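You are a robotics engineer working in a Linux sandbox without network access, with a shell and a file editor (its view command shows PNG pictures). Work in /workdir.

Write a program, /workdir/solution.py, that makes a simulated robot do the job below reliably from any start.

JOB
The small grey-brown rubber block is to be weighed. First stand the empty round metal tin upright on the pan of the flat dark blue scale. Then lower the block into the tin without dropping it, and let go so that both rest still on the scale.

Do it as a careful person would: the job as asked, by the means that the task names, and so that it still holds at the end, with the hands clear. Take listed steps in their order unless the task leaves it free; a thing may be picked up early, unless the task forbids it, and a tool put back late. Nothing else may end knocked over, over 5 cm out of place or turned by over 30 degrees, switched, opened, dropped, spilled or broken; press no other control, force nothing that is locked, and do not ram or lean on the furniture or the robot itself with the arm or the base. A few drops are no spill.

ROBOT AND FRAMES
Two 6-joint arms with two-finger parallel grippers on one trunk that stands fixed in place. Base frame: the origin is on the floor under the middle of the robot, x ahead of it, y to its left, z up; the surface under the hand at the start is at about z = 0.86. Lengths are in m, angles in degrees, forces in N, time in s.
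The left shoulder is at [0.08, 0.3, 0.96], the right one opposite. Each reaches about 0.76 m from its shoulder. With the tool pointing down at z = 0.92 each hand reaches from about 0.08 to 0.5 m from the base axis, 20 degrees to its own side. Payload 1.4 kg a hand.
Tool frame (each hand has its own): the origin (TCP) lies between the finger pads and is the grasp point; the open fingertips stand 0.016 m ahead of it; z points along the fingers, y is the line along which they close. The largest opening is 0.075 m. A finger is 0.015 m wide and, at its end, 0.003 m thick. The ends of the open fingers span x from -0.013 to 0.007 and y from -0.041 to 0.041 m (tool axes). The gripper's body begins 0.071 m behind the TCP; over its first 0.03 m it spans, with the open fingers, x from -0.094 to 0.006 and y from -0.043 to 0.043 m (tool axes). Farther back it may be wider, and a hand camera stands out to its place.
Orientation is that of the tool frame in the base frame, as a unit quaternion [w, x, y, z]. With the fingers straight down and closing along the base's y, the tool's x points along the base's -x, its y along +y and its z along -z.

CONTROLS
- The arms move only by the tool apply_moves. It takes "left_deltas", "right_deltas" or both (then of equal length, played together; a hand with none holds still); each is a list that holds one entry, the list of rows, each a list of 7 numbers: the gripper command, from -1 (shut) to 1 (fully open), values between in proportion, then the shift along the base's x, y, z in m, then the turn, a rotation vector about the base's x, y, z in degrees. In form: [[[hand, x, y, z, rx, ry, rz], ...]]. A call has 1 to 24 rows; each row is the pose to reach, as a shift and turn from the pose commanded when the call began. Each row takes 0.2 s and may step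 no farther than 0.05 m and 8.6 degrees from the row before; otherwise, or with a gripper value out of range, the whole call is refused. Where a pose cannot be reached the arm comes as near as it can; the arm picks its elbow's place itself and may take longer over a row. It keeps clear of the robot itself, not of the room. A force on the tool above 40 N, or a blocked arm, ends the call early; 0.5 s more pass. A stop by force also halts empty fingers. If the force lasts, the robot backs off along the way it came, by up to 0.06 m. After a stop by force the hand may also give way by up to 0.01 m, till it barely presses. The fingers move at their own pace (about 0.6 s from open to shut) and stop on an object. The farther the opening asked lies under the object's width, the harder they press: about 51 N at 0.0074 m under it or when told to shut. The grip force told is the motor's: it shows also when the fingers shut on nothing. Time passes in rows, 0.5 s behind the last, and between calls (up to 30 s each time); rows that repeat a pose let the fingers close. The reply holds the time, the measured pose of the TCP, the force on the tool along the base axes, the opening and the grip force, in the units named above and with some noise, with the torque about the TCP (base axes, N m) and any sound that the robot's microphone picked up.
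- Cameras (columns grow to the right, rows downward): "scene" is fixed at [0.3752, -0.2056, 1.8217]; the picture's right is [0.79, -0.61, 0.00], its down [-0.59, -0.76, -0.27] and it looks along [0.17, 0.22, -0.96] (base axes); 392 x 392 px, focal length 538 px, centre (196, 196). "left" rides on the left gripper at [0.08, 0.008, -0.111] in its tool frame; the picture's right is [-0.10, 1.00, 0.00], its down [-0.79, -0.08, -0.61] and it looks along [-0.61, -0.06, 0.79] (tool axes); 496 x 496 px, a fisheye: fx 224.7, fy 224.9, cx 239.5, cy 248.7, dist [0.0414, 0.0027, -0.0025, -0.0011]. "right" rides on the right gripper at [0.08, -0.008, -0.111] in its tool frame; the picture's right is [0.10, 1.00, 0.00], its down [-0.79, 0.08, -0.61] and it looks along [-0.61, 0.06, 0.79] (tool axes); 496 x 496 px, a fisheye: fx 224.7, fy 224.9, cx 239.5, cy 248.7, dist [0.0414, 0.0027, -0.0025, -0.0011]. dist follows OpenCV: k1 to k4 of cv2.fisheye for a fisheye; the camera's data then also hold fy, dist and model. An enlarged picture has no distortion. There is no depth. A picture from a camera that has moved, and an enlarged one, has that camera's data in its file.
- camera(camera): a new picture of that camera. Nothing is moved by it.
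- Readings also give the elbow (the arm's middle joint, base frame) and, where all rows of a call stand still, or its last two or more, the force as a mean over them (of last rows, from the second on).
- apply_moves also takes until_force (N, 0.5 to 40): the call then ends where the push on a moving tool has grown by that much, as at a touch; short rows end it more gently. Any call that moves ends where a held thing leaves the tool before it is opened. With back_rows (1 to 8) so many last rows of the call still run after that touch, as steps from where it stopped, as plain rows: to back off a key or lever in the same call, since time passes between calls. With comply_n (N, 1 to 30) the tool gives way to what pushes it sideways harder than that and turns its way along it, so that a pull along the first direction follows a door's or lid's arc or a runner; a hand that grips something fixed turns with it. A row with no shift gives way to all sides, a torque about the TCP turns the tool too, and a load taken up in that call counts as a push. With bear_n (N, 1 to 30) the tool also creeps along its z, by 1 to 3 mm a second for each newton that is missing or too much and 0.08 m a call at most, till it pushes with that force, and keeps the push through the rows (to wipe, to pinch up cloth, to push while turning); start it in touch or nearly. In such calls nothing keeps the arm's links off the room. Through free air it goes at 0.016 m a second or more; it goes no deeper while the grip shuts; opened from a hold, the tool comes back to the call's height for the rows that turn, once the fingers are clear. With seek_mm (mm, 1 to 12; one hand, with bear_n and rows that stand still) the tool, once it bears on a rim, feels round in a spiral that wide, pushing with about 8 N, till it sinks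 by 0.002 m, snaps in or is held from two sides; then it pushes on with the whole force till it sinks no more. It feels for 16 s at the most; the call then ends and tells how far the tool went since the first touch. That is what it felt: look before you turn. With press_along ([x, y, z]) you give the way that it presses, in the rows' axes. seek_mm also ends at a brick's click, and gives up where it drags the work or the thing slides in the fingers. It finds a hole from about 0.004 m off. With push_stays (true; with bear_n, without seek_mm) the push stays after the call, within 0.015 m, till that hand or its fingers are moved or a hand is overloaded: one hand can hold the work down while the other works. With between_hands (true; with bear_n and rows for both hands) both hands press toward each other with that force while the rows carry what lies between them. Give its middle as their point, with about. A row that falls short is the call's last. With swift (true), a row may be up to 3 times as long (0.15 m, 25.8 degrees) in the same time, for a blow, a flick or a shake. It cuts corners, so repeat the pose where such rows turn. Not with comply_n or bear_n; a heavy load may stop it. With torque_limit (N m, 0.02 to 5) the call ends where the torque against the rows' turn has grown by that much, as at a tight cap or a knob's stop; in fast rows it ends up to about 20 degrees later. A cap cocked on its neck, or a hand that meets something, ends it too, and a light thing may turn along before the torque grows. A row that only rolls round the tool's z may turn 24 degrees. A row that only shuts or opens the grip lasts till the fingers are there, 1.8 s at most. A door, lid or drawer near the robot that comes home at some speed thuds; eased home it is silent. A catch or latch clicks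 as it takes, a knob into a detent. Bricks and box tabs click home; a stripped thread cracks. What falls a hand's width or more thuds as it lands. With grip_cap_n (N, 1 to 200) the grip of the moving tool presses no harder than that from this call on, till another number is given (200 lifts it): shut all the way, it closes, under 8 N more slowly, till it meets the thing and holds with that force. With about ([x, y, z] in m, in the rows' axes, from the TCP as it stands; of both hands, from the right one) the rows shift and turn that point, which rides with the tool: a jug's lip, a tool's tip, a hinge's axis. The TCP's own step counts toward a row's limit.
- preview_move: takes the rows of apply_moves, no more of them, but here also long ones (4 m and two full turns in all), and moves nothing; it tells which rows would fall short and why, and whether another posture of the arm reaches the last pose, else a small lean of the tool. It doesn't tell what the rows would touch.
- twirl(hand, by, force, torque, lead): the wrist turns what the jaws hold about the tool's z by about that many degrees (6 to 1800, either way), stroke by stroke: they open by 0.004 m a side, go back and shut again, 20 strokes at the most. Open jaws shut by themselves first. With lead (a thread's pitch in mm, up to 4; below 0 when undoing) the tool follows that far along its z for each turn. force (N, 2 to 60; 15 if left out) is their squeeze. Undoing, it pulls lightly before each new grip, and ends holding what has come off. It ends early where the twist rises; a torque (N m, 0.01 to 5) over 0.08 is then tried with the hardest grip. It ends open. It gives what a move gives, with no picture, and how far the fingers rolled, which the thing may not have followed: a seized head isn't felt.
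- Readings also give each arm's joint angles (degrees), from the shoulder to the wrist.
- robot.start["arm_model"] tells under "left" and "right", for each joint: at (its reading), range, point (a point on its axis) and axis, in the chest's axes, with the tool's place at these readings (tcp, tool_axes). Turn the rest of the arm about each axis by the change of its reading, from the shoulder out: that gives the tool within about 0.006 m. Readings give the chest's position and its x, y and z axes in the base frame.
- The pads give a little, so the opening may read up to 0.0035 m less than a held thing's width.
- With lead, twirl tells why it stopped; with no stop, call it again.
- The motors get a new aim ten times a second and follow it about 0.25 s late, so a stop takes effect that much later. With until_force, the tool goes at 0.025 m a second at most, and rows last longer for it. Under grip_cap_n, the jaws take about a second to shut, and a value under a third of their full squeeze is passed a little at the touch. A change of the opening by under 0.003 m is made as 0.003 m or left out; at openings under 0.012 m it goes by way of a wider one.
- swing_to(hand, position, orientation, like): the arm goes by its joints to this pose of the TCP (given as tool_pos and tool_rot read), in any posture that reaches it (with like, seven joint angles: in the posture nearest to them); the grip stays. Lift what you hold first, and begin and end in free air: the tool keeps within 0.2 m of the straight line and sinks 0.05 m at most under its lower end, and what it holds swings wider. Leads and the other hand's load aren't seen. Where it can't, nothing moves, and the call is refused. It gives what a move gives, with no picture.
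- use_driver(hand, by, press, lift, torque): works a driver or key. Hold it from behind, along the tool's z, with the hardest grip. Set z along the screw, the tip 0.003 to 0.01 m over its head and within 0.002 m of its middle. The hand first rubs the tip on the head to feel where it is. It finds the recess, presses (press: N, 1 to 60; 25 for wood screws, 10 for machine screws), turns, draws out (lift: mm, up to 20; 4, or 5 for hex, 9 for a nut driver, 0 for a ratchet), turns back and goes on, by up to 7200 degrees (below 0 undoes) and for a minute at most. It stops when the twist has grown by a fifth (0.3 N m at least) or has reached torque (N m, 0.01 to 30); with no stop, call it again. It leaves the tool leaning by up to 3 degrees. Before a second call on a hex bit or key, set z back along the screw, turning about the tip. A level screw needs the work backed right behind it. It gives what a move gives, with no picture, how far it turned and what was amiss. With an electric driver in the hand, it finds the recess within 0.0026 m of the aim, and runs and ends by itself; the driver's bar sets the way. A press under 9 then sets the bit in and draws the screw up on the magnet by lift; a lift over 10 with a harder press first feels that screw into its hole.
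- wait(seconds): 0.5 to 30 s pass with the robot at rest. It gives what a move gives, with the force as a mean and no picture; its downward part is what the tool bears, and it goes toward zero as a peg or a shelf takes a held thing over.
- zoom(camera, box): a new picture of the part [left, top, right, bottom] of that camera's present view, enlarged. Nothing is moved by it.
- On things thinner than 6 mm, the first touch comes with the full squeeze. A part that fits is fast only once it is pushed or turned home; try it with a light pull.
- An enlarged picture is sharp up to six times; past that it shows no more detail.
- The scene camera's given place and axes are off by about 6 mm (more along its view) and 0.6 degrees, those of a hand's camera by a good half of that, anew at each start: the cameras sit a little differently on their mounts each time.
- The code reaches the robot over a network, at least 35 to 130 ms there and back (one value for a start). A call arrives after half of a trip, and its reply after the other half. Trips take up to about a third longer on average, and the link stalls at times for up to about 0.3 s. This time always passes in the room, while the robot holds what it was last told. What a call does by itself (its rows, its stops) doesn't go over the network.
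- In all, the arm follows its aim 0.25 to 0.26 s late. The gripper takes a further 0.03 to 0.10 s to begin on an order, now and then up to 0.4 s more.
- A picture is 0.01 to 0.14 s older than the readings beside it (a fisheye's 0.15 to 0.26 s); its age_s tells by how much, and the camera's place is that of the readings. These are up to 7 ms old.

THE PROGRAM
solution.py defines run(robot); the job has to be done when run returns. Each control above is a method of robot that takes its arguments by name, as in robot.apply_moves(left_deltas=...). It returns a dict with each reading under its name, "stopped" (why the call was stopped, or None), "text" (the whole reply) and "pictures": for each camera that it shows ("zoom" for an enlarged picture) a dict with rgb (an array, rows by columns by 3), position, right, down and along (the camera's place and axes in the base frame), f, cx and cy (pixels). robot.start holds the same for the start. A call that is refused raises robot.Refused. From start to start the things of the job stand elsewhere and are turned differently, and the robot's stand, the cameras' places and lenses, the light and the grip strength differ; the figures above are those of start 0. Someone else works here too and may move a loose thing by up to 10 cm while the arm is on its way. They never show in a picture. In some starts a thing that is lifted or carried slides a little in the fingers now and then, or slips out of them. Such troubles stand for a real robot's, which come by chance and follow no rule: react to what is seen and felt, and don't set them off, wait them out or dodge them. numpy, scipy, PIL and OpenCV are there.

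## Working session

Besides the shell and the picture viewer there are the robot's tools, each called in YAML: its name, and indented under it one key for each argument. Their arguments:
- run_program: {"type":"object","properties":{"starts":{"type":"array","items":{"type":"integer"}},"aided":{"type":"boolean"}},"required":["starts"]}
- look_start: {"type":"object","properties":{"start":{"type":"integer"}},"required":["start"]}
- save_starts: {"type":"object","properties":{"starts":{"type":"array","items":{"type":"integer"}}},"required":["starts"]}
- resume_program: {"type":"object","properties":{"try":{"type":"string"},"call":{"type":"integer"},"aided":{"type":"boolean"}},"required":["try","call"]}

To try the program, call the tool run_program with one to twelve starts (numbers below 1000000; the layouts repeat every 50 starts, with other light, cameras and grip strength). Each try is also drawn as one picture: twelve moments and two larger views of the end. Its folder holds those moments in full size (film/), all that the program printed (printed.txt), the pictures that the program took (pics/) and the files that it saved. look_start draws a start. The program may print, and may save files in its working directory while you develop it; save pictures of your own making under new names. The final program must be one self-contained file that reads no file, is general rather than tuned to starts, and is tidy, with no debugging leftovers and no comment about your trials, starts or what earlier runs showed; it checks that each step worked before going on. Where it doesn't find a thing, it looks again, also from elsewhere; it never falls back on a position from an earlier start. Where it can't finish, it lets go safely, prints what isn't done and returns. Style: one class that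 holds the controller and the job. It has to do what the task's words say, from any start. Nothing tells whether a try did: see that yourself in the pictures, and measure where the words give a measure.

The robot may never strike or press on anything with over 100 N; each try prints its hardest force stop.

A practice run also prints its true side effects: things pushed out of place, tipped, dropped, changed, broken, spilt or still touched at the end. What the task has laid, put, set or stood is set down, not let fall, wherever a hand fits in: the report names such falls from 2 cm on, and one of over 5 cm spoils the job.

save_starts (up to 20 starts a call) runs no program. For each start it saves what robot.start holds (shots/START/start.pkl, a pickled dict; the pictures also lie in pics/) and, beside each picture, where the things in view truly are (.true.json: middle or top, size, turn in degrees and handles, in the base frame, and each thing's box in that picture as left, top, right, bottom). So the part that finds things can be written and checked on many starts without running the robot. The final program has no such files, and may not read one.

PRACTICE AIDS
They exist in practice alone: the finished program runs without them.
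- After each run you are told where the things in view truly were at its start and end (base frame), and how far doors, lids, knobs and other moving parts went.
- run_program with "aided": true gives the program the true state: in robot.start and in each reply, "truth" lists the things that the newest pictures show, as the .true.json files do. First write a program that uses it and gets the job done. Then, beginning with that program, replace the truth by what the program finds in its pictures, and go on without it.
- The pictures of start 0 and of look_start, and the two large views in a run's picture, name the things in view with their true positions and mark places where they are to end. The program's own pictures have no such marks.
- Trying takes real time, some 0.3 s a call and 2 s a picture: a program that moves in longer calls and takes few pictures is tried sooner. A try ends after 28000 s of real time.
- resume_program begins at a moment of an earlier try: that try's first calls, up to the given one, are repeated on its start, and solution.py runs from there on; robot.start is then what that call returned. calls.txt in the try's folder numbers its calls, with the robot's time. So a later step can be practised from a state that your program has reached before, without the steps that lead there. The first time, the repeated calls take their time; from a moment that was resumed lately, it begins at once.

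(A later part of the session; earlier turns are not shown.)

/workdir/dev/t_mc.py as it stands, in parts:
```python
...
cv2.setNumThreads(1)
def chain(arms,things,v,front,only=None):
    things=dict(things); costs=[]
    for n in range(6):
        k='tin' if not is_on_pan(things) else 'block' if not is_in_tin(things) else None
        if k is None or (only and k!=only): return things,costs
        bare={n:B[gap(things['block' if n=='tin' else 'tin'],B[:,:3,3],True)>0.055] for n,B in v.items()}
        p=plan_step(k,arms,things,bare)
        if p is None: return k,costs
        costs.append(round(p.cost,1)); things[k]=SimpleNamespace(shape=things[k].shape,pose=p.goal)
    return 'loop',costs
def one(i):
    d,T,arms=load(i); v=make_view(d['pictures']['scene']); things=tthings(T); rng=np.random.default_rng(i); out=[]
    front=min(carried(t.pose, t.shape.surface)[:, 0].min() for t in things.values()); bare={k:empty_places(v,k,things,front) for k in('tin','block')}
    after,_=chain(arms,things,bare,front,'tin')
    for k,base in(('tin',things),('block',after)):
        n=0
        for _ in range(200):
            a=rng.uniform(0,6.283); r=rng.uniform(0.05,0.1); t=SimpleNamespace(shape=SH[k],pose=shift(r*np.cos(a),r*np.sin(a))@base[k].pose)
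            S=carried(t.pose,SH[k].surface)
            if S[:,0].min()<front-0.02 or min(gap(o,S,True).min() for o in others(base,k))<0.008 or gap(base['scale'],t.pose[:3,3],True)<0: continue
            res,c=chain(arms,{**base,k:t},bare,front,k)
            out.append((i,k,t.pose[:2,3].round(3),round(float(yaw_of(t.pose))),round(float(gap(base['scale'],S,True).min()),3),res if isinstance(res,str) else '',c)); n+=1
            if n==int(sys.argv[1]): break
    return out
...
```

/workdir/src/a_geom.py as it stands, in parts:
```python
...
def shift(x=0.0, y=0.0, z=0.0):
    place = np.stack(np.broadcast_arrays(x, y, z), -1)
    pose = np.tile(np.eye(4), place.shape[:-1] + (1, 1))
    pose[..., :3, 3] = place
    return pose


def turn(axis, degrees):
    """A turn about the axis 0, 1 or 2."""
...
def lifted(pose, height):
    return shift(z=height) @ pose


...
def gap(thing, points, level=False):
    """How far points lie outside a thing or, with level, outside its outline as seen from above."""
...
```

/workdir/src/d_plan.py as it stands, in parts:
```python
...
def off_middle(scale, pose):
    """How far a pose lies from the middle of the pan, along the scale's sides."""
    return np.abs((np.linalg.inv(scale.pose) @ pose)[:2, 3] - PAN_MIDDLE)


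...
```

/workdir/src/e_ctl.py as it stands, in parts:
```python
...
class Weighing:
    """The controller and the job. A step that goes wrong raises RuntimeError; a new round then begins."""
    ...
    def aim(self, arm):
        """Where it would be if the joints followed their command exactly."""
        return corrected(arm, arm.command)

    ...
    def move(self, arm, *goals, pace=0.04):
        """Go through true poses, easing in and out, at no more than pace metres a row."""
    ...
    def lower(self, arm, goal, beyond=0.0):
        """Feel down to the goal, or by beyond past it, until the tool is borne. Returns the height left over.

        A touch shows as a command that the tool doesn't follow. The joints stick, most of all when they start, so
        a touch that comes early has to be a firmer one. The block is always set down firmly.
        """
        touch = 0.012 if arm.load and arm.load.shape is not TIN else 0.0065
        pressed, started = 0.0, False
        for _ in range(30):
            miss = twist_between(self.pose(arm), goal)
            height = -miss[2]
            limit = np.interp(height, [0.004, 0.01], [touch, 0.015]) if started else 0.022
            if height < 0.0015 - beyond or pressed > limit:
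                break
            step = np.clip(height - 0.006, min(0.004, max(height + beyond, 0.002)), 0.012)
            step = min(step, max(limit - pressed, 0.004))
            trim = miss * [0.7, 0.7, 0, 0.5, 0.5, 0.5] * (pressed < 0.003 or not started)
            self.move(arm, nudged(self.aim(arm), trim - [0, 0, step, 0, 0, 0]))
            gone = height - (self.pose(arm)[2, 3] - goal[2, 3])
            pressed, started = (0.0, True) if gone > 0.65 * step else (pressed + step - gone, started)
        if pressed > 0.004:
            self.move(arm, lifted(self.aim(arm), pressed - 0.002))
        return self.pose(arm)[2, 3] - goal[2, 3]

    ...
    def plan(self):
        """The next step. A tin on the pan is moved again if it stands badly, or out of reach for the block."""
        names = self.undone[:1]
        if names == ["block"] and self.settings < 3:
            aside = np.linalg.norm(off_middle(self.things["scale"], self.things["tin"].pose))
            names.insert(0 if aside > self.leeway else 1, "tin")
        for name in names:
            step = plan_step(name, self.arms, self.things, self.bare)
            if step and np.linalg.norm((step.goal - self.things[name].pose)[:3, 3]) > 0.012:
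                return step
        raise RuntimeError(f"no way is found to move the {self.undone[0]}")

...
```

```bash
cd /workdir && python - <<'E'
s=open('src/e_ctl.py').read()
a='''            if step and np.linalg.norm((step.goal - self.things[name].pose)[:3, 3]) > 0.012:
'''
b='''            if step and (name in self.undone or np.linalg.norm((step.goal - self.things[name].pose)[:3, 3]) > 0.012):
'''
assert a in s; s=s.replace(a,b)
a='''        if pressed > 0.004:
            self.move(arm, lifted(self.aim(arm), pressed - 0.002))
'''
b='''        if pressed > touch / 2 + 0.001:
            self.move(arm, lifted(self.aim(arm), pressed - touch / 2))
'''
assert a in s; s=s.replace(a,b)
open('src/e_ctl.py','w').write(s)
s=open('dev/t_mc.py').read()
a=s.index('def chain('); b=s.index('def one(')
s=s[:a]+'''exec(open('src/e_ctl.py').read())
def chain(arms,things,v,front,only=None,state=(0,0.03)):
    W=Weighing.__new__(Weighing); W.arms=arms; W.things=things=dict(things); W.settings,W.leeway=state; costs=[]; rng=np.random.default_rng(1)
    for n in range(7):
        W.undone=[name for name, done in (("tin", is_on_pan), ("block", is_in_tin)) if not done(things)]
        if not W.undone or (only=='tin' and 'tin' not in W.undone): return (things,(W.settings,W.leeway)),costs
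        W.bare={n:B[gap(things['block' if n=='tin' else 'tin'],B[:,:3,3],True)>0.055] for n,B in v.items()}
        try: p=W.plan()
        except RuntimeError: return W.undone[0],costs
        costs.append((p.name[0],round(float(p.cost),1))); things[p.name]=SimpleNamespace(shape=things[p.name].shape,pose=shift(*rng.normal(0,0.004,2))@p.goal@turn(2,rng.normal(0,2)))
        if p.name=='tin' and p.final: W.settings+=1; W.leeway=np.linalg.norm(off_middle(things['scale'],p.goal))+0.02
    return 'loop',costs
'''+s[b:]
s=s.replace("after,_=chain(arms,things,bare,front,'tin')","(after,state),_=chain(arms,things,bare,front,'tin')")
s=s.replace("res,c=chain(arms,{**base,k:t},bare,front,k)","res,c=chain(arms,{**base,k:t},bare,front,k,state if k=='block' else (0,0.03))")
s=s.replace("rng=np.random.default_rng(i); out=[]","rng=np.random.default_rng(i+100); out=[]").replace("if n==int(sys.argv[1])","if n==int(sys.argv[1 if k=='tin' else 2])")
s+="\nprint(np.bincount([len(r[6]) for r in R])); print([r for r in R if len(r[6])>2])\n"
open('dev/t_mc.py','w').write(s)
E
export OMP_NUM_THREADS=1 OPENBLAS_NUM_THREADS=1; time python dev/t_mc.py 4 16
```

```text
tin 140 2
   (7, 'tin', array([ 0.774, -0.026]), 0, 0.064, 'tin', [])
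   (10, 'tin', array([ 0.785, -0.026]), 0, 0.103, 'tin', [])
block 560 2
   (0, 'block', array([ 0.605, -0.108]), 101, 0.027, 'block', [('t', 17.6)])
   (34, 'block', array([0.665, 0.038]), -178, 0.021, 'block', [])
[  3 363 334]
[]
real	3m47.845s
user	6m54.332s
sys	0m27.611s
```

```bash
cd /workdir && cat build.sh && ./build.sh dev/debug.py && wc -l solution.py src/*.py && ls runs | tail -5
```

```text
#!/bin/bash
cd /workdir
python - "$@" <<'PY'
import sys,glob
s='\n\n\n'.join(open(f).read().strip('\n') for f in sorted(glob.glob('src/*.py')))+'\n'
for f in sys.argv[1:]: s+=open(f).read()
open('solution.py','w').write(s); compile(s,'solution.py','exec')
PY
  1175 solution.py
   165 src/a_geom.py
   294 src/b_vision.py
    84 src/c_arm.py
   149 src/d_plan.py
   417 src/e_ctl.py
  2284 total
020_start228
020_start230
020_start62
020_start65
020_start72
```

```bash
cd /workdir && cat src/e_ctl.py
```

```text
# ---------------------------------------------------------------- the robot

CRUISE = BENCH + 0.14  # the least height at which an empty hand travels
HEADROOM = 0.04  # under a load, as commanded: the arm sags by up to half of that
ROUNDS = 20


class Weighing:
    """The controller and the job. A step that goes wrong raises RuntimeError; a new round then begins."""

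    def __init__(self, robot):
        self.robot = robot
        self.reading = robot.start
        chest = np.array(robot.start["chest position"])
        self.arms = [make_arm(name, robot.start["arm_model"][name], chest) for name in ARMS]
        for arm in self.arms:
            arm.command = self.read_pose(arm)
        self.things = {}  # as last seen
        self.bare = {}  # where on the bench the tin or the block could be set down
        self.front = None  # how near the bench is known to come
        self.settings = 0  # how often the tin has been set on the pan
        self.leeway = 0.03  # how far from the pan's middle the empty tin may be left standing
        self.undone = ["tin", "block"]
        self.lowered = False  # whether the last thing set down was the block, in the tin
        self.dead_ends = 0  # rounds in a row that didn't even lead to a plan

    # ------------------------------------------------------------ moving

    def read_pose(self, arm):
        w, x, y, z = self.reading[arm.name + "_tool_rot"]
        pose = shift(*self.reading[arm.name + "_tool_pos"])
        pose[:3, :3] = Rotation.from_quat([x, y, z, w]).as_matrix()
        return pose

    def pose(self, arm):
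        """Where the tool truly is."""
        return corrected(arm, self.read_pose(arm))

    def aim(self, arm):
        """Where it would be if the joints followed their command exactly."""
        return corrected(arm, arm.command)

    def width(self, arm):
        return self.reading[arm.name + "_grip_width"]

    def holds(self, arm):
        return bool(arm.load) and max(0.0015, arm.load.width - 0.01) < self.width(arm) < arm.load.width + 0.006

    def send(self, arm, commands):
        """Run through commanded poses, one a row."""
        grip = 2 * arm.opening / FULL_OPENING - 1
        for first in range(0, len(commands), 24):
            batch = commands[first:first + 24]
            twists = [twist_between(arm.command, pose) for pose in batch]
            rows = [[grip, *t[:3].tolist(), *np.degrees(t[3:]).tolist()] for t in twists]
            self.reading = self.robot.apply_moves(**{arm.name + "_deltas": [rows]})
            if self.reading["stopped"]:
                pose = self.read_pose(arm)
                arm.command = shift(*turn(2, bearing(arm, pose))[:3, :3] @ SAG) @ pose
                raise RuntimeError(self.reading["stopped"])
            arm.command = batch[-1]
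            if arm.load and not self.holds(arm):
                raise RuntimeError(f"the {arm.load.shape.name} is not in the fingers")

    def move(self, arm, *goals, pace=0.04):
        """Go through true poses, easing in and out, at no more than pace metres a row."""
        arm.parked = False
        path = [self.aim(arm)]
        for goal in goals:
            count = 2 + int(np.abs(twist_between(path[-1], goal) * [100, 100, 100, 20, 20, 20]).sum())
            path += [within_reach(arm, pose, 0.001) for pose in arc(arm, path[-1], goal, np.linspace(0, 1, count)[1:])]
        path = [arm.command, *corrected(arm, np.array(path[1:]), inverse=True)]
        twists = np.array([twist_between(a, b) for a, b in zip(path, path[1:])])
        run = np.r_[0, np.cumsum(np.maximum(np.linalg.norm(twists[:, :3], axis=1) / pace,
                                            np.linalg.norm(twists[:, 3:], axis=1) / np.radians(7.5)) + 1e-9)]
        count = int(run[-1]) + 2
        speeds = np.minimum(1, 0.5 * np.minimum(np.arange(1, count + 1), np.arange(count, 0, -1)))
        marks = np.interp(np.cumsum(speeds) / speeds.sum() * run[-1], run, np.arange(len(run)))
        steps = np.minimum(marks.astype(int), len(twists) - 1)
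        self.send(arm, [nudged(path[i], (mark - i) * twists[i]) for i, mark in zip(steps, marks)] + [path[-1]])

    def travel(self, arm, goal):
        """Take the empty hand to a pose, over the top of everything."""
        above = [lifted(pose, max(0, CRUISE - pose[2, 3])) for pose in (self.aim(arm), goal)]
        self.move(arm, *[within_reach(arm, pose) for pose in (*above, goal)])

    def park(self, arm, outward=40):
        """Take the hand out of the way and out of the scene camera's view."""
        if arm.parked != outward:
            self.travel(arm, outlook(arm, outward * arm.side, 0.28, CRUISE + 0.03, 20))
            arm.parked = outward

    def make_way(self, arm):
        for other in self.arms:
            if other is not arm:
                self.park(other)

    def settle(self, arm, goal, tolerance=0.002):
        """Trim the command until the soft joints have really brought the tool to the goal."""
        goal = within_reach(arm, goal, 0.001)
        for gain in (1.0, 0.8, 0.8):
            miss = twist_between(self.pose(arm), goal)
            if np.linalg.norm(miss[:2]) < tolerance and -0.012 < miss[2] < 0.002:
                break
            self.move(arm, nudged(self.aim(arm), gain * miss * [1, 1, 0.7, 0.5, 0.5, 0.5]))

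    def lower(self, arm, goal, beyond=0.0):
        """Feel down to the goal, or by beyond past it, until the tool is borne. Returns the height left over.

        A touch shows as a command that the tool doesn't follow. The joints stick, most of all when they start, so
        a touch that comes early has to be a firmer one. The block is always set down firmly.
        """
        touch = 0.012 if arm.load and arm.load.shape is not TIN else 0.0065
        pressed, started = 0.0, False
        for _ in range(30):
            miss = twist_between(self.pose(arm), goal)
            height = -miss[2]
            limit = np.interp(height, [0.004, 0.01], [touch, 0.015]) if started else 0.022
            if height < 0.0015 - beyond or pressed > limit:
                break
            step = np.clip(height - 0.006, min(0.004, max(height + beyond, 0.002)), 0.012)
            step = min(step, max(limit - pressed, 0.004))
            trim = miss * [0.7, 0.7, 0, 0.5, 0.5, 0.5] * (pressed < 0.003 or not started)
            self.move(arm, nudged(self.aim(arm), trim - [0, 0, step, 0, 0, 0]))
            gone = height - (self.pose(arm)[2, 3] - goal[2, 3])
            pressed, started = (0.0, True) if gone > 0.65 * step else (pressed + step - gone, started)
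        if pressed > touch / 2 + 0.001:
            self.move(arm, lifted(self.aim(arm), pressed - touch / 2))
        return self.pose(arm)[2, 3] - goal[2, 3]

    def grip(self, arm, opening):
        arm.opening = min(opening, FULL_OPENING)
        self.send(arm, [arm.command] * 2)

    # ------------------------------------------------------------ looking

    def hand_view(self, arm, box=None):
        """A picture from a hand's camera, placed where that camera truly is."""
        if box is None:
            picture = self.robot.camera(camera=arm.name)["pictures"][arm.name]
        else:
            picture = self.robot.zoom(camera=arm.name, box=box)["pictures"]["zoom"]
        view = make_view(picture)
        view.pose = self.pose(arm) @ shift(*arm.mount) @ np.linalg.inv(self.read_pose(arm)) @ view.pose
        return view

    def behind_hand(self, arm, view, with_load=True):
        """A mask of what the fingers and their load hide."""
        parts = [finger_points(part, self.width(arm), side)
                 for side in (1, -1) for part in (FINGER, np.vstack([FINGER[[0, -1]], FINGER_ROOT]))]
        if arm.load and with_load:
            parts.append(carried(arm.load.held, arm.load.shape.surface))
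        return np.max([cover(view, carried(self.pose(arm), part)) for part in parts], 0)

    def calibrate(self, arm):
        """Find from the fingers how the camera sits on its mount, and from the scale how far the readings are off."""
        scale = self.things["scale"]
        self.make_way(arm)
        for back, aside, tilt in ((0.08, 0, 32), (0.15, 8, 25), (0.12, -8, 36)):
            arm.opening = FULL_OPENING
            radius = min(distance(arm, scale.pose), 0.58) - back
            self.travel(arm, outlook(arm, bearing(arm, scale.pose) + aside, radius, CRUISE + 0.03, tilt))
            view, tool, read = self.hand_view(arm, [150, 160, 330, 340]), self.pose(arm), self.read_pose(arm)
            fingers = fit(view, FINGERS, tool, loose([0.003, 0.003, 0.005], [0.3] * 3, view.pose))
            if fingers.match < 0.5:
                continue
            arm.mount = arm.mount + (np.linalg.inv(fingers.pose) @ tool)[:3, 3]
            view = self.hand_view(arm)
            seen = fit(view, SCALE, scale.pose, loose([0.01] * 3, [3] * 3, lever=scale.pose[:3, 3] - tool[:3, 3]),
                       self.behind_hand(arm, view))
            if seen.match > 0.4:
                error = twist_between(read, scale.pose @ np.linalg.inv(seen.pose) @ tool)
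                arm.error = nudged(np.eye(4), (error.reshape(2, 3) @ turn(2, bearing(arm, read))[:3, :3]).ravel())
                arm.calibrated = True
                return
        raise RuntimeError(f"the {arm.name} hand's camera doesn't find the scale")

    def views(self):
        """Views of the work area: from above, then again with the arms elsewhere, then from the hands."""
        for outward in (40, 62):
            for arm in self.arms:
                self.park(arm, outward)
            yield make_view(self.robot.camera(camera="scene")["pictures"]["scene"])
        for arm in self.arms:
            self.make_way(arm)
            for inward, radius in ((10, 0.42), (35, 0.47)):
                self.travel(arm, outlook(arm, -inward * arm.side, radius, CRUISE + 0.05, 25))
                view = self.hand_view(arm)
                view.free &= 1 - self.behind_hand(arm, view)
                yield view

    def survey(self):
        """Find the scale, the tin and the block afresh, taking no more views than are needed."""
        found = {}
        overview, *supplies = tee(self.views(), 1 + len(LIES))
        for name, views in zip(LIES, supplies):
            for view in views:
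                seen = search(view, name, found)
                if seen:
                    found[name] = self.faced(view, seen) if name == "scale" else seen
                    break
            else:
                raise RuntimeError(f"the {name} can't be found")
        self.things, view = found, next(overview)
        self.front = self.front or min(carried(t.pose, t.shape.surface)[:, 0].min() for t in found.values())
        self.bare = {name: empty_places(view, name, found, self.front) for name in ("tin", "block")}

    def faced(self, view, scale):
        """The scale with its x axis pointing away from its display."""
        poses = [scale.pose @ turn(2, half) for half in (0, 180)]
        known = self.things.get("scale")
        if known is None:
            scale.pose = max(poses, key=lambda pose: display_brightness(view, pose))
            return scale
        scale.pose = max(poses, key=lambda pose: pose[:3, 0] @ known.pose[:3, 0])
        return known if np.linalg.norm(scale.pose[:3, 3] - known.pose[:3, 3]) < 0.005 else scale

    def look_at(self, arm, view, known, stray):
        """A close sighting of a thing, which has to lie within stray of where it was seen before."""
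        name, hidden = known.shape.name, self.behind_hand(arm, view)
        lean = 1.2 if lean_of(known.pose) < 4 else 7
        modes = loose([0.008, 0.008, 0.004], [lean, lean, {"scale": 1.5, "tin": 0, "block": 5}[name]],
                      lever=known.pose[:3, 3] - middle_of(known))
        seen = max((fit(view, shape, known.pose, modes, hidden) for shape in LIES[name]), key=lambda s: s.match)
        if (seen.match < LEAST_CLOSE_MATCH[name] or seen.shape is not known.shape
                or np.linalg.norm(middle_of(seen) - middle_of(known)) > stray):
            raise RuntimeError(f"the {name} is not where it was")
        return seen

    def look_at_load(self, arm, view):
        """Find how the held thing sits in the fingers by now."""
        load, tool = arm.load, self.pose(arm)
        guess = tool @ load.held
        if load.shape is TIN:
            shape, hidden, degrees = TIN, 0, [2.5, 7, 0]
        else:
            shape = rubber(self.width(arm) + 0.001, load.shape.size[2])
            hidden, degrees = self.behind_hand(arm, view, with_load=False), [1.5, 7, 1.5]
        seen = fit(view, shape, guess, loose([0.005, 0.001, 0.005], degrees, guess, guess[:3, 3] - tool[:3, 3]), hidden)
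        if seen.match < LEAST_CLOSE_MATCH[shape.name]:
            raise RuntimeError(f"the {shape.name} doesn't sit right in the fingers")
        load.held = np.linalg.inv(tool) @ seen.pose

    # ------------------------------------------------------------ handling

    def pick(self, step):
        """Close in on a thing, looking twice on the way; grip it, lift it and see that it has come along."""
        arm, way, name = step.arm, step.way, step.name
        self.make_way(arm)
        arm.opening = way.opening
        back = 0.035 if name == "tin" else 0.01
        self.travel(arm, lifted(self.things[name].pose @ step.grasp @ shift(z=-back), 0.06 - 0.8 * back))
        thing = self.look_at(arm, self.hand_view(arm), self.things[name], 0.028)
        grasp = thing.pose @ step.grasp
        if slack(arm, grasp) < -0.008:
            raise RuntimeError(f"the {name} is out of reach")
        self.move(arm, lifted(grasp, 0.022), pace=0.02)
        self.settle(arm, lifted(grasp, 0.026), 0.005)
        self.look_at(arm, self.hand_view(arm), thing, 0.009)
        if self.lower(arm, grasp) > 0.007:
            raise RuntimeError(f"the fingers don't get down round the {name}")
        self.grip(arm, 0)
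        origin = shift(*thing.pose[:3, 3]) @ turn(2, yaw_of(thing.pose) + step.spin)
        arm.load = SimpleNamespace(shape=thing.shape, width=way.width, hold=way.hold, held=np.linalg.inv(way.hold),
                                   origin=origin)
        if not self.holds(arm):
            raise RuntimeError(f"the fingers didn't catch the {name}")
        self.move(arm, lifted(origin @ way.hold, HEADROOM), pace=0.015)
        self.look_at_load(arm, self.hand_view(arm))

    def carry(self, arm, tool):
        """Take the load to a pose of the tool, no higher than it takes to clear the other things."""
        load, lifts = arm.load, np.arange(0, 0.12, 0.005)
        foot = carried(load.held, load.shape.surface[load.shape.surface[:, 2] == 0])
        balls = np.vstack([hand_balls(load.width), np.c_[foot, np.zeros(len(foot))]])
        route = np.array([within_reach(arm, pose) for pose in arc(arm, self.aim(arm), tool, np.linspace(0, 1, 25))])
        obstacles = others(self.things, load.shape.name)
        room = clearance(shift(z=lifts)[:, None] @ route, balls, obstacles)
        heights = uniform_filter1d(maximum_filter1d(lifts[np.minimum(room, HEADROOM).argmax(0)], 9), 5)
        self.move(arm, *(shift(z=heights) @ route), tool, pace=0.03)

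    def setting_pose(self, arm, goal, in_tin):
        """The tool's pose that puts the load on the goal, as level as the arm can hold it there."""
        load = arm.load
        level = goal @ np.linalg.inv(load.held)
        nominal = twist_between(level, goal @ load.hold)[3:]
        options = []
        for part in np.linspace(0, 1, 6):
            tool = nudged(level, np.r_[0, 0, 0, part * nominal])
            surface = carried(tool @ load.held, load.shape.surface)
            tool[:3, 3] += goal[:3, 3] - np.r_[surface[:, :2].mean(0), surface[:, 2].min()]
            spare = min(slack(arm, tool), slack(arm, lifted(tool, 0.05 * in_tin)) + TIPPING_GAIN)
            room = clearance(tool, hand_balls(load.width), [self.things["scale"]])
            tilt = np.degrees(np.arccos(-tool[2, 2]))
            cost = (lean_of(tool @ load.held) / 4) ** 2 + in_tin * tightness(tilt)
            options.append((cost + (max(0.004 - spare, 0) / 0.002) ** 2 + (max(0.008 - room, 0) / 0.003) ** 2, tool))
        return min(options, key=lambda option: option[0])[1]

    def place(self, step):
        """Carry the load over its goal, line it up by sight, lower it until it is borne, and let go."""
        arm, goal = step.arm, step.goal
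        in_tin = step.final and step.name == "block"
        rise = TIN.size[2] + 0.024 if in_tin else HEADROOM
        self.carry(arm, lifted(self.setting_pose(arm, goal, in_tin), rise))
        for _ in range(3):
            for look in range(2 if in_tin else 1):
                view = self.hand_view(arm)
                self.look_at_load(arm, view)
                if step.final:
                    goal = self.goal_as_seen(arm, view, step)
                tool = self.setting_pose(arm, goal, in_tin)
                self.settle(arm, lifted(tool, rise - 0.012), 0.002 if in_tin else 0.005)
            if self.lower(arm, tool, beyond=0.012) < 0.014:
                self.lowered = in_tin
                self.release(arm)
                return
            self.move(arm, lifted(tool, rise + 0.01), pace=0.015)
        raise RuntimeError(f"the {step.name} doesn't go down to its place")

    def goal_as_seen(self, arm, view, step):
        """The step's goal, moved along with the hand camera's sighting of the scale or the tin."""
        name = "scale" if step.name == "tin" else "tin"
        known = self.things[name]
        seen = self.look_at(arm, view, known, 0.035)
        if name == "tin":
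            return shift(*middle_of(seen) - middle_of(known)) @ step.goal
        return shift(*(seen.pose @ np.linalg.inv(known.pose) @ step.goal)[:3, 3] - step.goal[:3, 3]) @ step.goal

    def release(self, arm):
        """Open the fingers a little and draw them out upward."""
        wall = self.width(arm) < 0.01
        arm.load = None
        self.grip(arm, self.width(arm) + (0.024 if wall else 0.012))
        self.move(arm, lifted(self.aim(arm) @ shift(z=-0.008), 0.07), pace=0.015)

    def let_go(self, arm):
        """After a setback: put back what is still held, and free the hand."""
        if self.holds(arm):
            tool = self.setting_pose(arm, arm.load.origin, False)
            self.move(arm, lifted(self.aim(arm), 0.04), pace=0.015)
            self.carry(arm, lifted(tool, 0.035))
            self.lower(arm, tool, beyond=0.03)
        if not arm.parked:
            self.release(arm)

    # ------------------------------------------------------------ the job

    def plan(self):
        """The next step. A tin on the pan is moved again if it stands badly, or out of reach for the block."""
        names = self.undone[:1]
        if names == ["block"] and self.settings < 3:
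            aside = np.linalg.norm(off_middle(self.things["scale"], self.things["tin"].pose))
            names.insert(0 if aside > self.leeway else 1, "tin")
        for name in names:
            step = plan_step(name, self.arms, self.things, self.bare)
            if step and (name in self.undone or np.linalg.norm((step.goal - self.things[name].pose)[:3, 3]) > 0.012):
                return step
        raise RuntimeError(f"no way is found to move the {self.undone[0]}")

    def work(self):
        """Look at how things stand, and do the next step."""
        self.dead_ends += 1
        self.free_hands()
        self.survey()
        self.undone = [name for name, done in (("tin", is_on_pan), ("block", is_in_tin)) if not done(self.things)]
        if not self.undone:
            return
        for arm in self.arms:
            if not arm.calibrated:
                self.calibrate(arm)
        step = self.plan()
        self.dead_ends = 0
        step.arm.failures.append((step.name, step.way.tilt))  # until it has worked: a failed way is shunned
        self.pick(step)
        self.place(step)
        for arm in self.arms:
            arm.failures.clear()
        if step.name == "tin" and step.final:
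            self.settings += 1
            self.leeway = np.linalg.norm(off_middle(self.things["scale"], step.goal)) + 0.02

    def free_hands(self):
        for arm in self.arms:
            if arm.troubled:
                self.let_go(arm)
                arm.troubled = False
        for arm in self.arms:
            self.park(arm)

    def attempt(self, action):
        """Whether an action went through. If not, the hands that were at work have to be freed."""
        try:
            action()
            return True
        except (RuntimeError, self.robot.Refused) as setback:
            print("Setback:", setback)
            for arm in self.arms:
                arm.troubled = not arm.parked
            return False

    def run(self):
        for _ in range(ROUNDS):
            self.attempt(self.work)
            if not self.undone or self.dead_ends == 3:
                break
        if not any(self.attempt(self.free_hands) for _ in range(3)):
            print("Not done: the hands are not clear.")
        for name in self.undone:
            print(f"Not done: the {name} was not seen to rest", "on the pan." if name == "tin" else "in the tin.")
        if not self.undone:
            print("The tin stands on the pan, with the block in it.")
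            if not self.lowered:
                print("Not done as asked: the block was not lowered all the way into the tin by hand.")


def run(robot):
    Weighing(robot).run()
```

run_program:
  starts: [224,209,213,253,267,279,281,284]
  aided: true

```text
start 224: the program ran to its end; ended at 119 s after 74 calls; force stops 0; side effects: none; picture: runs/021_start224/film.png
truly, at the start (base frame, m): tack tin middle [0.665, -0.029, 0.885], turned -97.0 degrees; bench scale pan top [0.648, 0.311, 0.882], turned -90.0 degrees; crepe rubber block middle [0.484, 0.048, 0.871], turned 22.0 degrees; bench scale tare button middle [0.529, 0.233, 0.883], slid to -0.0 (shut 0.0, open 0.002); tissue sheet middle [0.59, -0.41, 0.86], its own corners [[0.728, -0.553, 0.86], [0.712, -0.253, 0.86], [0.452, -0.267, 0.86], [0.468, -0.567, 0.86]], 100% lying open; bench scale middle [0.63, 0.311, 0.871], turned -90.0 degrees; inspection ticket middle [0.84, -0.26, 0.86], turned -87.0 degrees; inspection ticket middle [0.84, -0.37, 0.86], turned -89.0 degrees
truly, at the end (base frame, m): tack tin middle [0.628, 0.313, 0.907], turned -24.0 degrees; bench scale pan top [0.648, 0.311, 0.882], turned -90.0 degrees; crepe rubber block middle [0.628, 0.313, 0.897], turned 0.0 degrees; tissue sheet middle [0.59, -0.41, 0.86], its own corners [[0.728, -0.553, 0.86], [0.712, -0.253, 0.86], [0.452, -0.267, 0.86], [0.468, -0.567, 0.86]], 100% lying open; bench scale tare button middle [0.529, 0.233, 0.883], slid to -0.0 (shut 0.0, open 0.002); bench scale middle [0.63, 0.311, 0.871], turned -90.0 degrees
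truly, parts that move: bench scale tare button slides from 0 (shut) to 2 (open) mm: -0 at the start, -0 to -0 on the way, -0 at the end
STEP tin left c5.6 tilt50 lean22 final True goal[0.627 0.319 0.882] sl27/85
STEP block left c3.0 tilt34 lean0 final True goal[0.632 0.32  0.886] sl63/20
Setback: the block is not where it was
STEP block left c4.0 tilt38 lean0 final True goal[0.632 0.32  0.886] sl91/36
The tin stands on the pan, with the block in it.

start 209: the program ran to its end; ended at 133 s after 91 calls; force stops 0; side effects: none; picture: runs/021_start209/film.png
truly, at the start (base frame, m): tack tin middle [0.716, -0.195, 0.885], turned 30.0 degrees; bench scale pan top [0.694, 0.1, 0.882], turned -90.0 degrees; crepe rubber block middle [0.494, -0.113, 0.871], turned 167.0 degrees; tissue sheet middle [0.59, -0.46, 0.86], its own corners [[0.728, -0.603, 0.86], [0.712, -0.303, 0.86], [0.452, -0.317, 0.86], [0.468, -0.617, 0.86]], 100% lying open; bench scale tare button middle [0.575, 0.022, 0.883], slid to -0.0 (shut 0.0, open 0.002); bench scale middle [0.676, 0.1, 0.871], turned -90.0 degrees; inspection ticket middle [0.84, -0.31, 0.86], turned -87.0 degrees
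truly, at the end (base frame, m): tack tin middle [0.662, 0.114, 0.907], turned 89.0 degrees; bench scale pan top [0.694, 0.1, 0.882], turned -90.0 degrees; crepe rubber block middle [0.662, 0.114, 0.897], turned 161.0 degrees; tissue sheet middle [0.59, -0.46, 0.86], its own corners [[0.728, -0.603, 0.86], [0.712, -0.303, 0.86], [0.452, -0.317, 0.86], [0.468, -0.617, 0.86]], 100% lying open
truly, parts that move: bench scale tare button slides from 0 (shut) to 2 (open) mm: -0 at the start, -0 to -0 on the way, -0 at the end
STEP tin right c13.8 tilt50 lean14 final False goal[ 0.62 -0.11  0.86] sl26/80
STEP tin left c11.2 tilt50 lean22 final True goal[0.659 0.106 0.882] sl15/35
STEP block left c6.6 tilt42 lean0 final True goal[0.655 0.107 0.886] sl24/11
The tin stands on the pan, with the block in it.

start 213: the program ran to its end; ended at 99 s after 65 calls; force stops 0; side effects: none; picture: runs/021_start213/film.png
truly, at the start (base frame, m): tack tin middle [0.623, -0.067, 0.885], turned -65.0 degrees; bench scale pan top [0.548, 0.235, 0.882], turned -90.0 degrees; crepe rubber block middle [0.376, -0.008, 0.871], turned 38.0 degrees; bench scale tare button middle [0.429, 0.157, 0.883], slid to -0.0 (shut 0.0, open 0.002); tissue sheet middle [0.49, -0.51, 0.86], its own corners [[0.628, -0.653, 0.86], [0.612, -0.353, 0.86], [0.352, -0.367, 0.86], [0.368, -0.667, 0.86]], 100% lying open; bench scale middle [0.53, 0.235, 0.871], turned -90.0 degrees; inspection ticket middle [0.74, -0.25, 0.86], turned -89.0 degrees; inspection ticket middle [0.74, -0.36, 0.86], turned -87.0 degrees; inspection ticket middle [0.74, -0.47, 0.86], turned -89.0 degrees
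truly, at the end (base frame, m): tack tin middle [0.55, 0.237, 0.907], turned -22.0 degrees; bench scale pan top [0.548, 0.235, 0.882], turned -90.0 degrees; crepe rubber block middle [0.55, 0.236, 0.897], turned -5.0 degrees; tissue sheet middle [0.49, -0.51, 0.86], its own corners [[0.628, -0.653, 0.86], [0.612, -0.353, 0.86], [0.352, -0.367, 0.86], [0.368, -0.667, 0.86]], 100% lying open; bench scale tare button middle [0.429, 0.157, 0.883], slid to -0.0 (shut 0.0, open 0.002); bench scale middle [0.53, 0.235, 0.871], turned -90.0 degrees
truly, parts that move: bench scale tare button slides from 0 (shut) to 2 (open) mm: -0 at the start, -0 to -0 on the way, -0 at the end; detector switch turns from 0 (shut) to 90 (open) degrees: 0 at the start, 0 to 0 on the way, 0 at the end
STEP tin left c1.8 tilt50 lean6 final True goal[0.556 0.243 0.882] sl30/133
STEP block left c1.2 tilt20 lean0 final True goal[0.555 0.242 0.886] sl50/48
The tin stands on the pan, with the block in it.

start 253: the program ran to its end; ended at 105 s after 69 calls; force stops 0; side effects: none; picture: runs/021_start253/film.png
truly, at the start (base frame, m): tack tin middle [0.678, -0.207, 0.885], turned -132.0 degrees; bench scale pan top [0.57, 0.05, 0.882], turned -90.0 degrees; crepe rubber block middle [0.475, -0.186, 0.871], turned 138.0 degrees; bench scale tare button middle [0.451, -0.028, 0.883], slid to -0.0 (shut 0.0, open 0.002); tissue sheet middle [0.59, -0.51, 0.86], its own corners [[0.728, -0.653, 0.86], [0.712, -0.353, 0.86], [0.452, -0.367, 0.86], [0.468, -0.667, 0.86]], 100% lying open; bench scale middle [0.552, 0.05, 0.871], turned -90.0 degrees; inspection ticket middle [0.84, -0.25, 0.86], turned -89.0 degrees; inspection ticket middle [0.84, -0.36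, 0.86], turned -87.0 degrees
truly, at the end (base frame, m): tack tin middle [0.546, 0.033, 0.907], turned -109.0 degrees; bench scale pan top [0.57, 0.05, 0.882], turned -90.0 degrees; crepe rubber block middle [0.546, 0.033, 0.897], turned -145.0 degrees; tissue sheet middle [0.59, -0.51, 0.86], its own corners [[0.728, -0.653, 0.86], [0.712, -0.353, 0.86], [0.452, -0.367, 0.86], [0.468, -0.667, 0.86]], 100% lying open
truly, parts that move: bench scale tare button slides from 0 (shut) to 2 (open) mm: -0 at the start, -0 to -0 on the way, -0 at the end; detector switch turns from 0 (shut) to 90 (open) degrees: 0 at the start, 0 to 0 on the way, 0 at the end
STEP tin right c5.8 tilt45 lean6 final True goal[0.553 0.033 0.882] sl31/54
Setback: the tin is not where it was
STEP tin right c6.1 tilt38 lean6 final True goal[0.553 0.033 0.882] sl78/35
STEP block right c4.0 tilt38 lean0 final True goal[0.553 0.036 0.886] sl82/25
The tin stands on the pan, with the block in it.

start 267: the program ran to its end; ended at 144 s after 93 calls; force stops 0; side effects: none; picture: runs/021_start267/film.png
truly, at the start (base frame, m): tack tin middle [0.735, -0.09, 0.885], turned -82.0 degrees; bench scale pan top [0.598, 0.178, 0.882], turned -90.0 degrees; crepe rubber block middle [0.425, -0.126, 0.871], turned 93.0 degrees; tissue sheet middle [0.54, -0.46, 0.86], its own corners [[0.678, -0.603, 0.86], [0.662, -0.303, 0.86], [0.402, -0.317, 0.86], [0.418, -0.617, 0.86]], 100% lying open; bench scale tare button middle [0.479, 0.1, 0.883], slid to -0.0 (shut 0.0, open 0.002); bench scale middle [0.58, 0.178, 0.871], turned -90.0 degrees; inspection ticket middle [0.79, -0.31, 0.86], turned -87.0 degrees; inspection ticket middle [0.79, -0.2, 0.86], turned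 -89.0 degrees; inspection ticket middle [0.79, -0.42, 0.86], turned -89.0 degrees
truly, at the end (base frame, m): tack tin middle [0.599, 0.178, 0.907], turned -22.0 degrees; bench scale pan top [0.598, 0.178, 0.882], turned -90.0 degrees; crepe rubber block middle [0.599, 0.179, 0.897], turned 165.0 degrees; tissue sheet middle [0.54, -0.46, 0.86], its own corners [[0.678, -0.603, 0.86], [0.662, -0.303, 0.86], [0.402, -0.317, 0.86], [0.418, -0.617, 0.86]], 100% lying open; bench scale tare button middle [0.479, 0.1, 0.883], slid to -0.0 (shut 0.0, open 0.002)
truly, parts that move: bench scale tare button slides from 0 (shut) to 2 (open) mm: -0 at the start, -0 to -0 on the way, -0 at the end; detector switch turns from 0 (shut) to 90 (open) degrees: 0 at the start, 0 to 0 on the way, 0 at the end
STEP tin right c7.2 tilt50 lean30 final False goal[ 0.5  -0.05  0.86] sl23/134
STEP tin left c1.7 tilt30 lean6 final True goal[0.595 0.172 0.882] sl30/31
STEP block left c1.7 tilt30 lean0 final True goal[0.599 0.171 0.886] sl18/34
The tin stands on the pan, with the block in it.

start 279: the program ran to its end; ended at 143 s after 97 calls; force stops 0; side effects: none; picture: runs/021_start279/film.png
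truly, at the start (base frame, m): tack tin middle [0.587, -0.156, 0.885], turned -128.0 degrees; bench scale pan top [0.548, 0.167, 0.882], turned -90.0 degrees; crepe rubber block middle [0.439, -0.093, 0.871], turned -172.0 degrees; tissue sheet middle [0.49, -0.51, 0.86], its own corners [[0.628, -0.653, 0.86], [0.612, -0.353, 0.86], [0.352, -0.367, 0.86], [0.368, -0.667, 0.86]], 100% lying open; bench scale tare button middle [0.429, 0.089, 0.883], slid to -0.0 (shut 0.0, open 0.002); bench scale middle [0.53, 0.167, 0.871], turned -90.0 degrees; inspection ticket middle [0.74, -0.25, 0.86], turned -89.0 degrees; inspection ticket middle [0.74, -0.36, 0.86], turned -87.0 degrees; inspection ticket middle [0.74, -0.47, 0.86], turned -89.0 degrees
truly, at the end (base frame, m): tack tin middle [0.532, 0.176, 0.907], turned -75.0 degrees; bench scale pan top [0.548, 0.167, 0.882], turned -90.0 degrees; crepe rubber block middle [0.531, 0.176, 0.897], turned 165.0 degrees; tissue sheet middle [0.49, -0.51, 0.86], its own corners [[0.628, -0.653, 0.86], [0.612, -0.353, 0.86], [0.352, -0.367, 0.86], [0.368, -0.667, 0.86]], 100% lying open; bench scale middle [0.53, 0.167, 0.871], turned -90.0 degrees; bench scale tare button middle [0.429, 0.089, 0.883], slid to -0.0 (shut 0.0, open 0.002)
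truly, parts that move: bench scale tare button slides from 0 (shut) to 2 (open) mm: -0 at the start, -0 to -0 on the way, -0 at the end; detector switch turns from 0 (shut) to 90 (open) degrees: 0 at the start, 0 to 0 on the way, 0 at the end
STEP tin right c3.9 tilt50 lean6 final True goal[0.535 0.156 0.882] sl121/25
STEP block right c2.9 tilt20 lean0 final False goal[ 0.46 -0.03  0.86] sl94/45
STEP block left c0.3 tilt20 lean0 final True goal[0.539 0.164 0.886] sl29/40
The tin stands on the pan, with the block in it.

start 281: the program ran to its end; ended at 123 s after 80 calls; force stops 0; side effects: none; picture: runs/021_start281/film.png
truly, at the start (base frame, m): tack tin middle [0.592, -0.164, 0.885], turned -96.0 degrees; bench scale pan top [0.598, 0.032, 0.882], turned -90.0 degrees; crepe rubber block middle [0.415, -0.14, 0.871], turned 170.0 degrees; tissue sheet middle [0.54, -0.46, 0.86], its own corners [[0.678, -0.603, 0.86], [0.662, -0.303, 0.86], [0.402, -0.317, 0.86], [0.418, -0.617, 0.86]], 100% lying open; bench scale tare button middle [0.479, -0.046, 0.883], slid to -0.0 (shut 0.0, open 0.002); bench scale middle [0.58, 0.032, 0.871], turned -90.0 degrees; inspection ticket middle [0.79, -0.31, 0.86], turned -87.0 degrees; inspection ticket middle [0.79, -0.2, 0.86], turned -89.0 degrees; inspection ticket middle [0.79, -0.42, 0.86], turned -89.0 degrees
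truly, at the end (base frame, m): tack tin middle [0.584, 0.049, 0.907], turned -58.0 degrees; bench scale pan top [0.598, 0.032, 0.882], turned -90.0 degrees; crepe rubber block middle [0.584, 0.049, 0.897], turned 155.0 degrees; tissue sheet middle [0.54, -0.46, 0.86], its own corners [[0.678, -0.603, 0.86], [0.662, -0.303, 0.86], [0.402, -0.317, 0.86], [0.418, -0.617, 0.86]], 100% lying open
truly, parts that move: bench scale tare button slides from 0 (shut) to 2 (open) mm: -0 at the start, -0 to -0 on the way, -0 at the end; detector switch turns from 0 (shut) to 90 (open) degrees: 0 at the start, 0 to 0 on the way, 0 at the end
STEP tin right c4.5 tilt45 lean6 final True goal[0.572 0.05  0.882] sl100/29
Setback: the tin is not where it was
STEP tin right c5.2 tilt50 lean6 final True goal[0.572 0.05  0.882] sl108/41
STEP block left c3.5 tilt38 lean0 final True goal[0.57  0.053 0.886] sl24/37
The tin stands on the pan, with the block in it.

start 284: the program ran to its end; ended at 112 s after 73 calls; force stops 0; side effects: none; picture: runs/021_start284/film.png
truly, at the start (base frame, m): tack tin middle [0.638, -0.076, 0.885], turned 138.0 degrees; bench scale pan top [0.598, 0.206, 0.882], turned -90.0 degrees; crepe rubber block middle [0.568, 0.043, 0.871], turned -178.0 degrees; tissue sheet middle [0.54, -0.41, 0.86], its own corners [[0.678, -0.553, 0.86], [0.662, -0.253, 0.86], [0.402, -0.267, 0.86], [0.418, -0.567, 0.86]], 100% lying open; bench scale tare button middle [0.479, 0.128, 0.883], slid to -0.0 (shut 0.0, open 0.002); bench scale middle [0.58, 0.206, 0.871], turned -90.0 degrees; inspection ticket middle [0.79, -0.37, 0.86], turned -89.0 degrees; inspection ticket middle [0.79, -0.15, 0.86], turned -89.0 degrees
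truly, at the end (base frame, m): tack tin middle [0.603, 0.202, 0.907], turned 148.0 degrees; bench scale pan top [0.598, 0.206, 0.882], turned -90.0 degrees; crepe rubber block middle [0.603, 0.202, 0.897], turned 171.0 degrees; tissue sheet middle [0.54, -0.41, 0.86], its own corners [[0.678, -0.553, 0.86], [0.662, -0.253, 0.86], [0.402, -0.267, 0.86], [0.418, -0.567, 0.86]], 100% lying open; bench scale tare button middle [0.479, 0.128, 0.883], slid to -0.0 (shut 0.0, open 0.002)
truly, parts that move: bench scale tare button slides from 0 (shut) to 2 (open) mm: -0 at the start, -0 to -0 on the way, -0 at the end
STEP tin right c8.5 tilt45 lean6 final False goal[ 0.52 -0.07  0.86] sl29/122
Setback: the tin is not where it was
STEP tin left c6.5 tilt50 lean6 final True goal[0.602 0.195 0.882] sl28/92
STEP block left c5.9 tilt38 lean0 final True goal[0.606 0.194 0.886] sl18/46
The tin stands on the pan, with the block in it.
```

```bash
cd /workdir && python dev/t_release.py 021; cat dev/t_release.py
```

```text
('tin', False) 2 middle falls [0 0 1 0 0 0 1] [(2, -1, 3, '021_start209'), (6, -1, 7, '021_start267')]
('tin', True) 8 middle falls [2 3 1 0 2] [(1, 0, 2, '021_start281'), (2, -1, 2, '021_start279'), (4, -2, 5, '021_start213'), (4, 0, 4, '021_start209')]
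('block', True) 8 middle falls [1 4 2 1] [(1, 0, 1, '021_start284'), (2, 0, 2, '021_start224'), (2, 1, 1, '021_start267'), (3, 2, 2, '021_start209')]
('block', False) 1 middle falls [1] [(0, 0, 0, '021_start279')]
import glob,re,sys,numpy as np
S={}
for d in sorted(glob.glob('runs/0[012]*')):
    if d[5:8] not in sys.argv[1:]: continue
    L=open(d+'/dbg.txt').read().split('\n'); step=None
    for i,l in enumerate(L):
        if l.startswith('STEP'): step=(l.split()[1],'final True' in l)
        if 'LOWERED' in l:
            a=re.findall(r' w([\d.]+).*'+step[0]+r'\[([^\]]*)\]t(\d+)f([\d.]+)',L[i-1]); b=re.findall(r' w([\d.]+).*'+step[0]+r'\[([^\]]*)\]t(\d+)f([\d.]+)',L[i+1])
            if a and b and float(b[0][0])>float(a[0][0])+0.004:
                S.setdefault(step,[]).append((round(1e3*(eval(a[0][1])[2]-eval(b[0][1])[2])),round(1e3*(float(a[0][3])-float(b[0][3]))),int(a[0][2]),d[5:]))
for k,v in S.items(): print(k,len(v),'middle falls',np.bincount(np.clip([x[0] for x in v],0,99)),sorted(v)[-4:])
```

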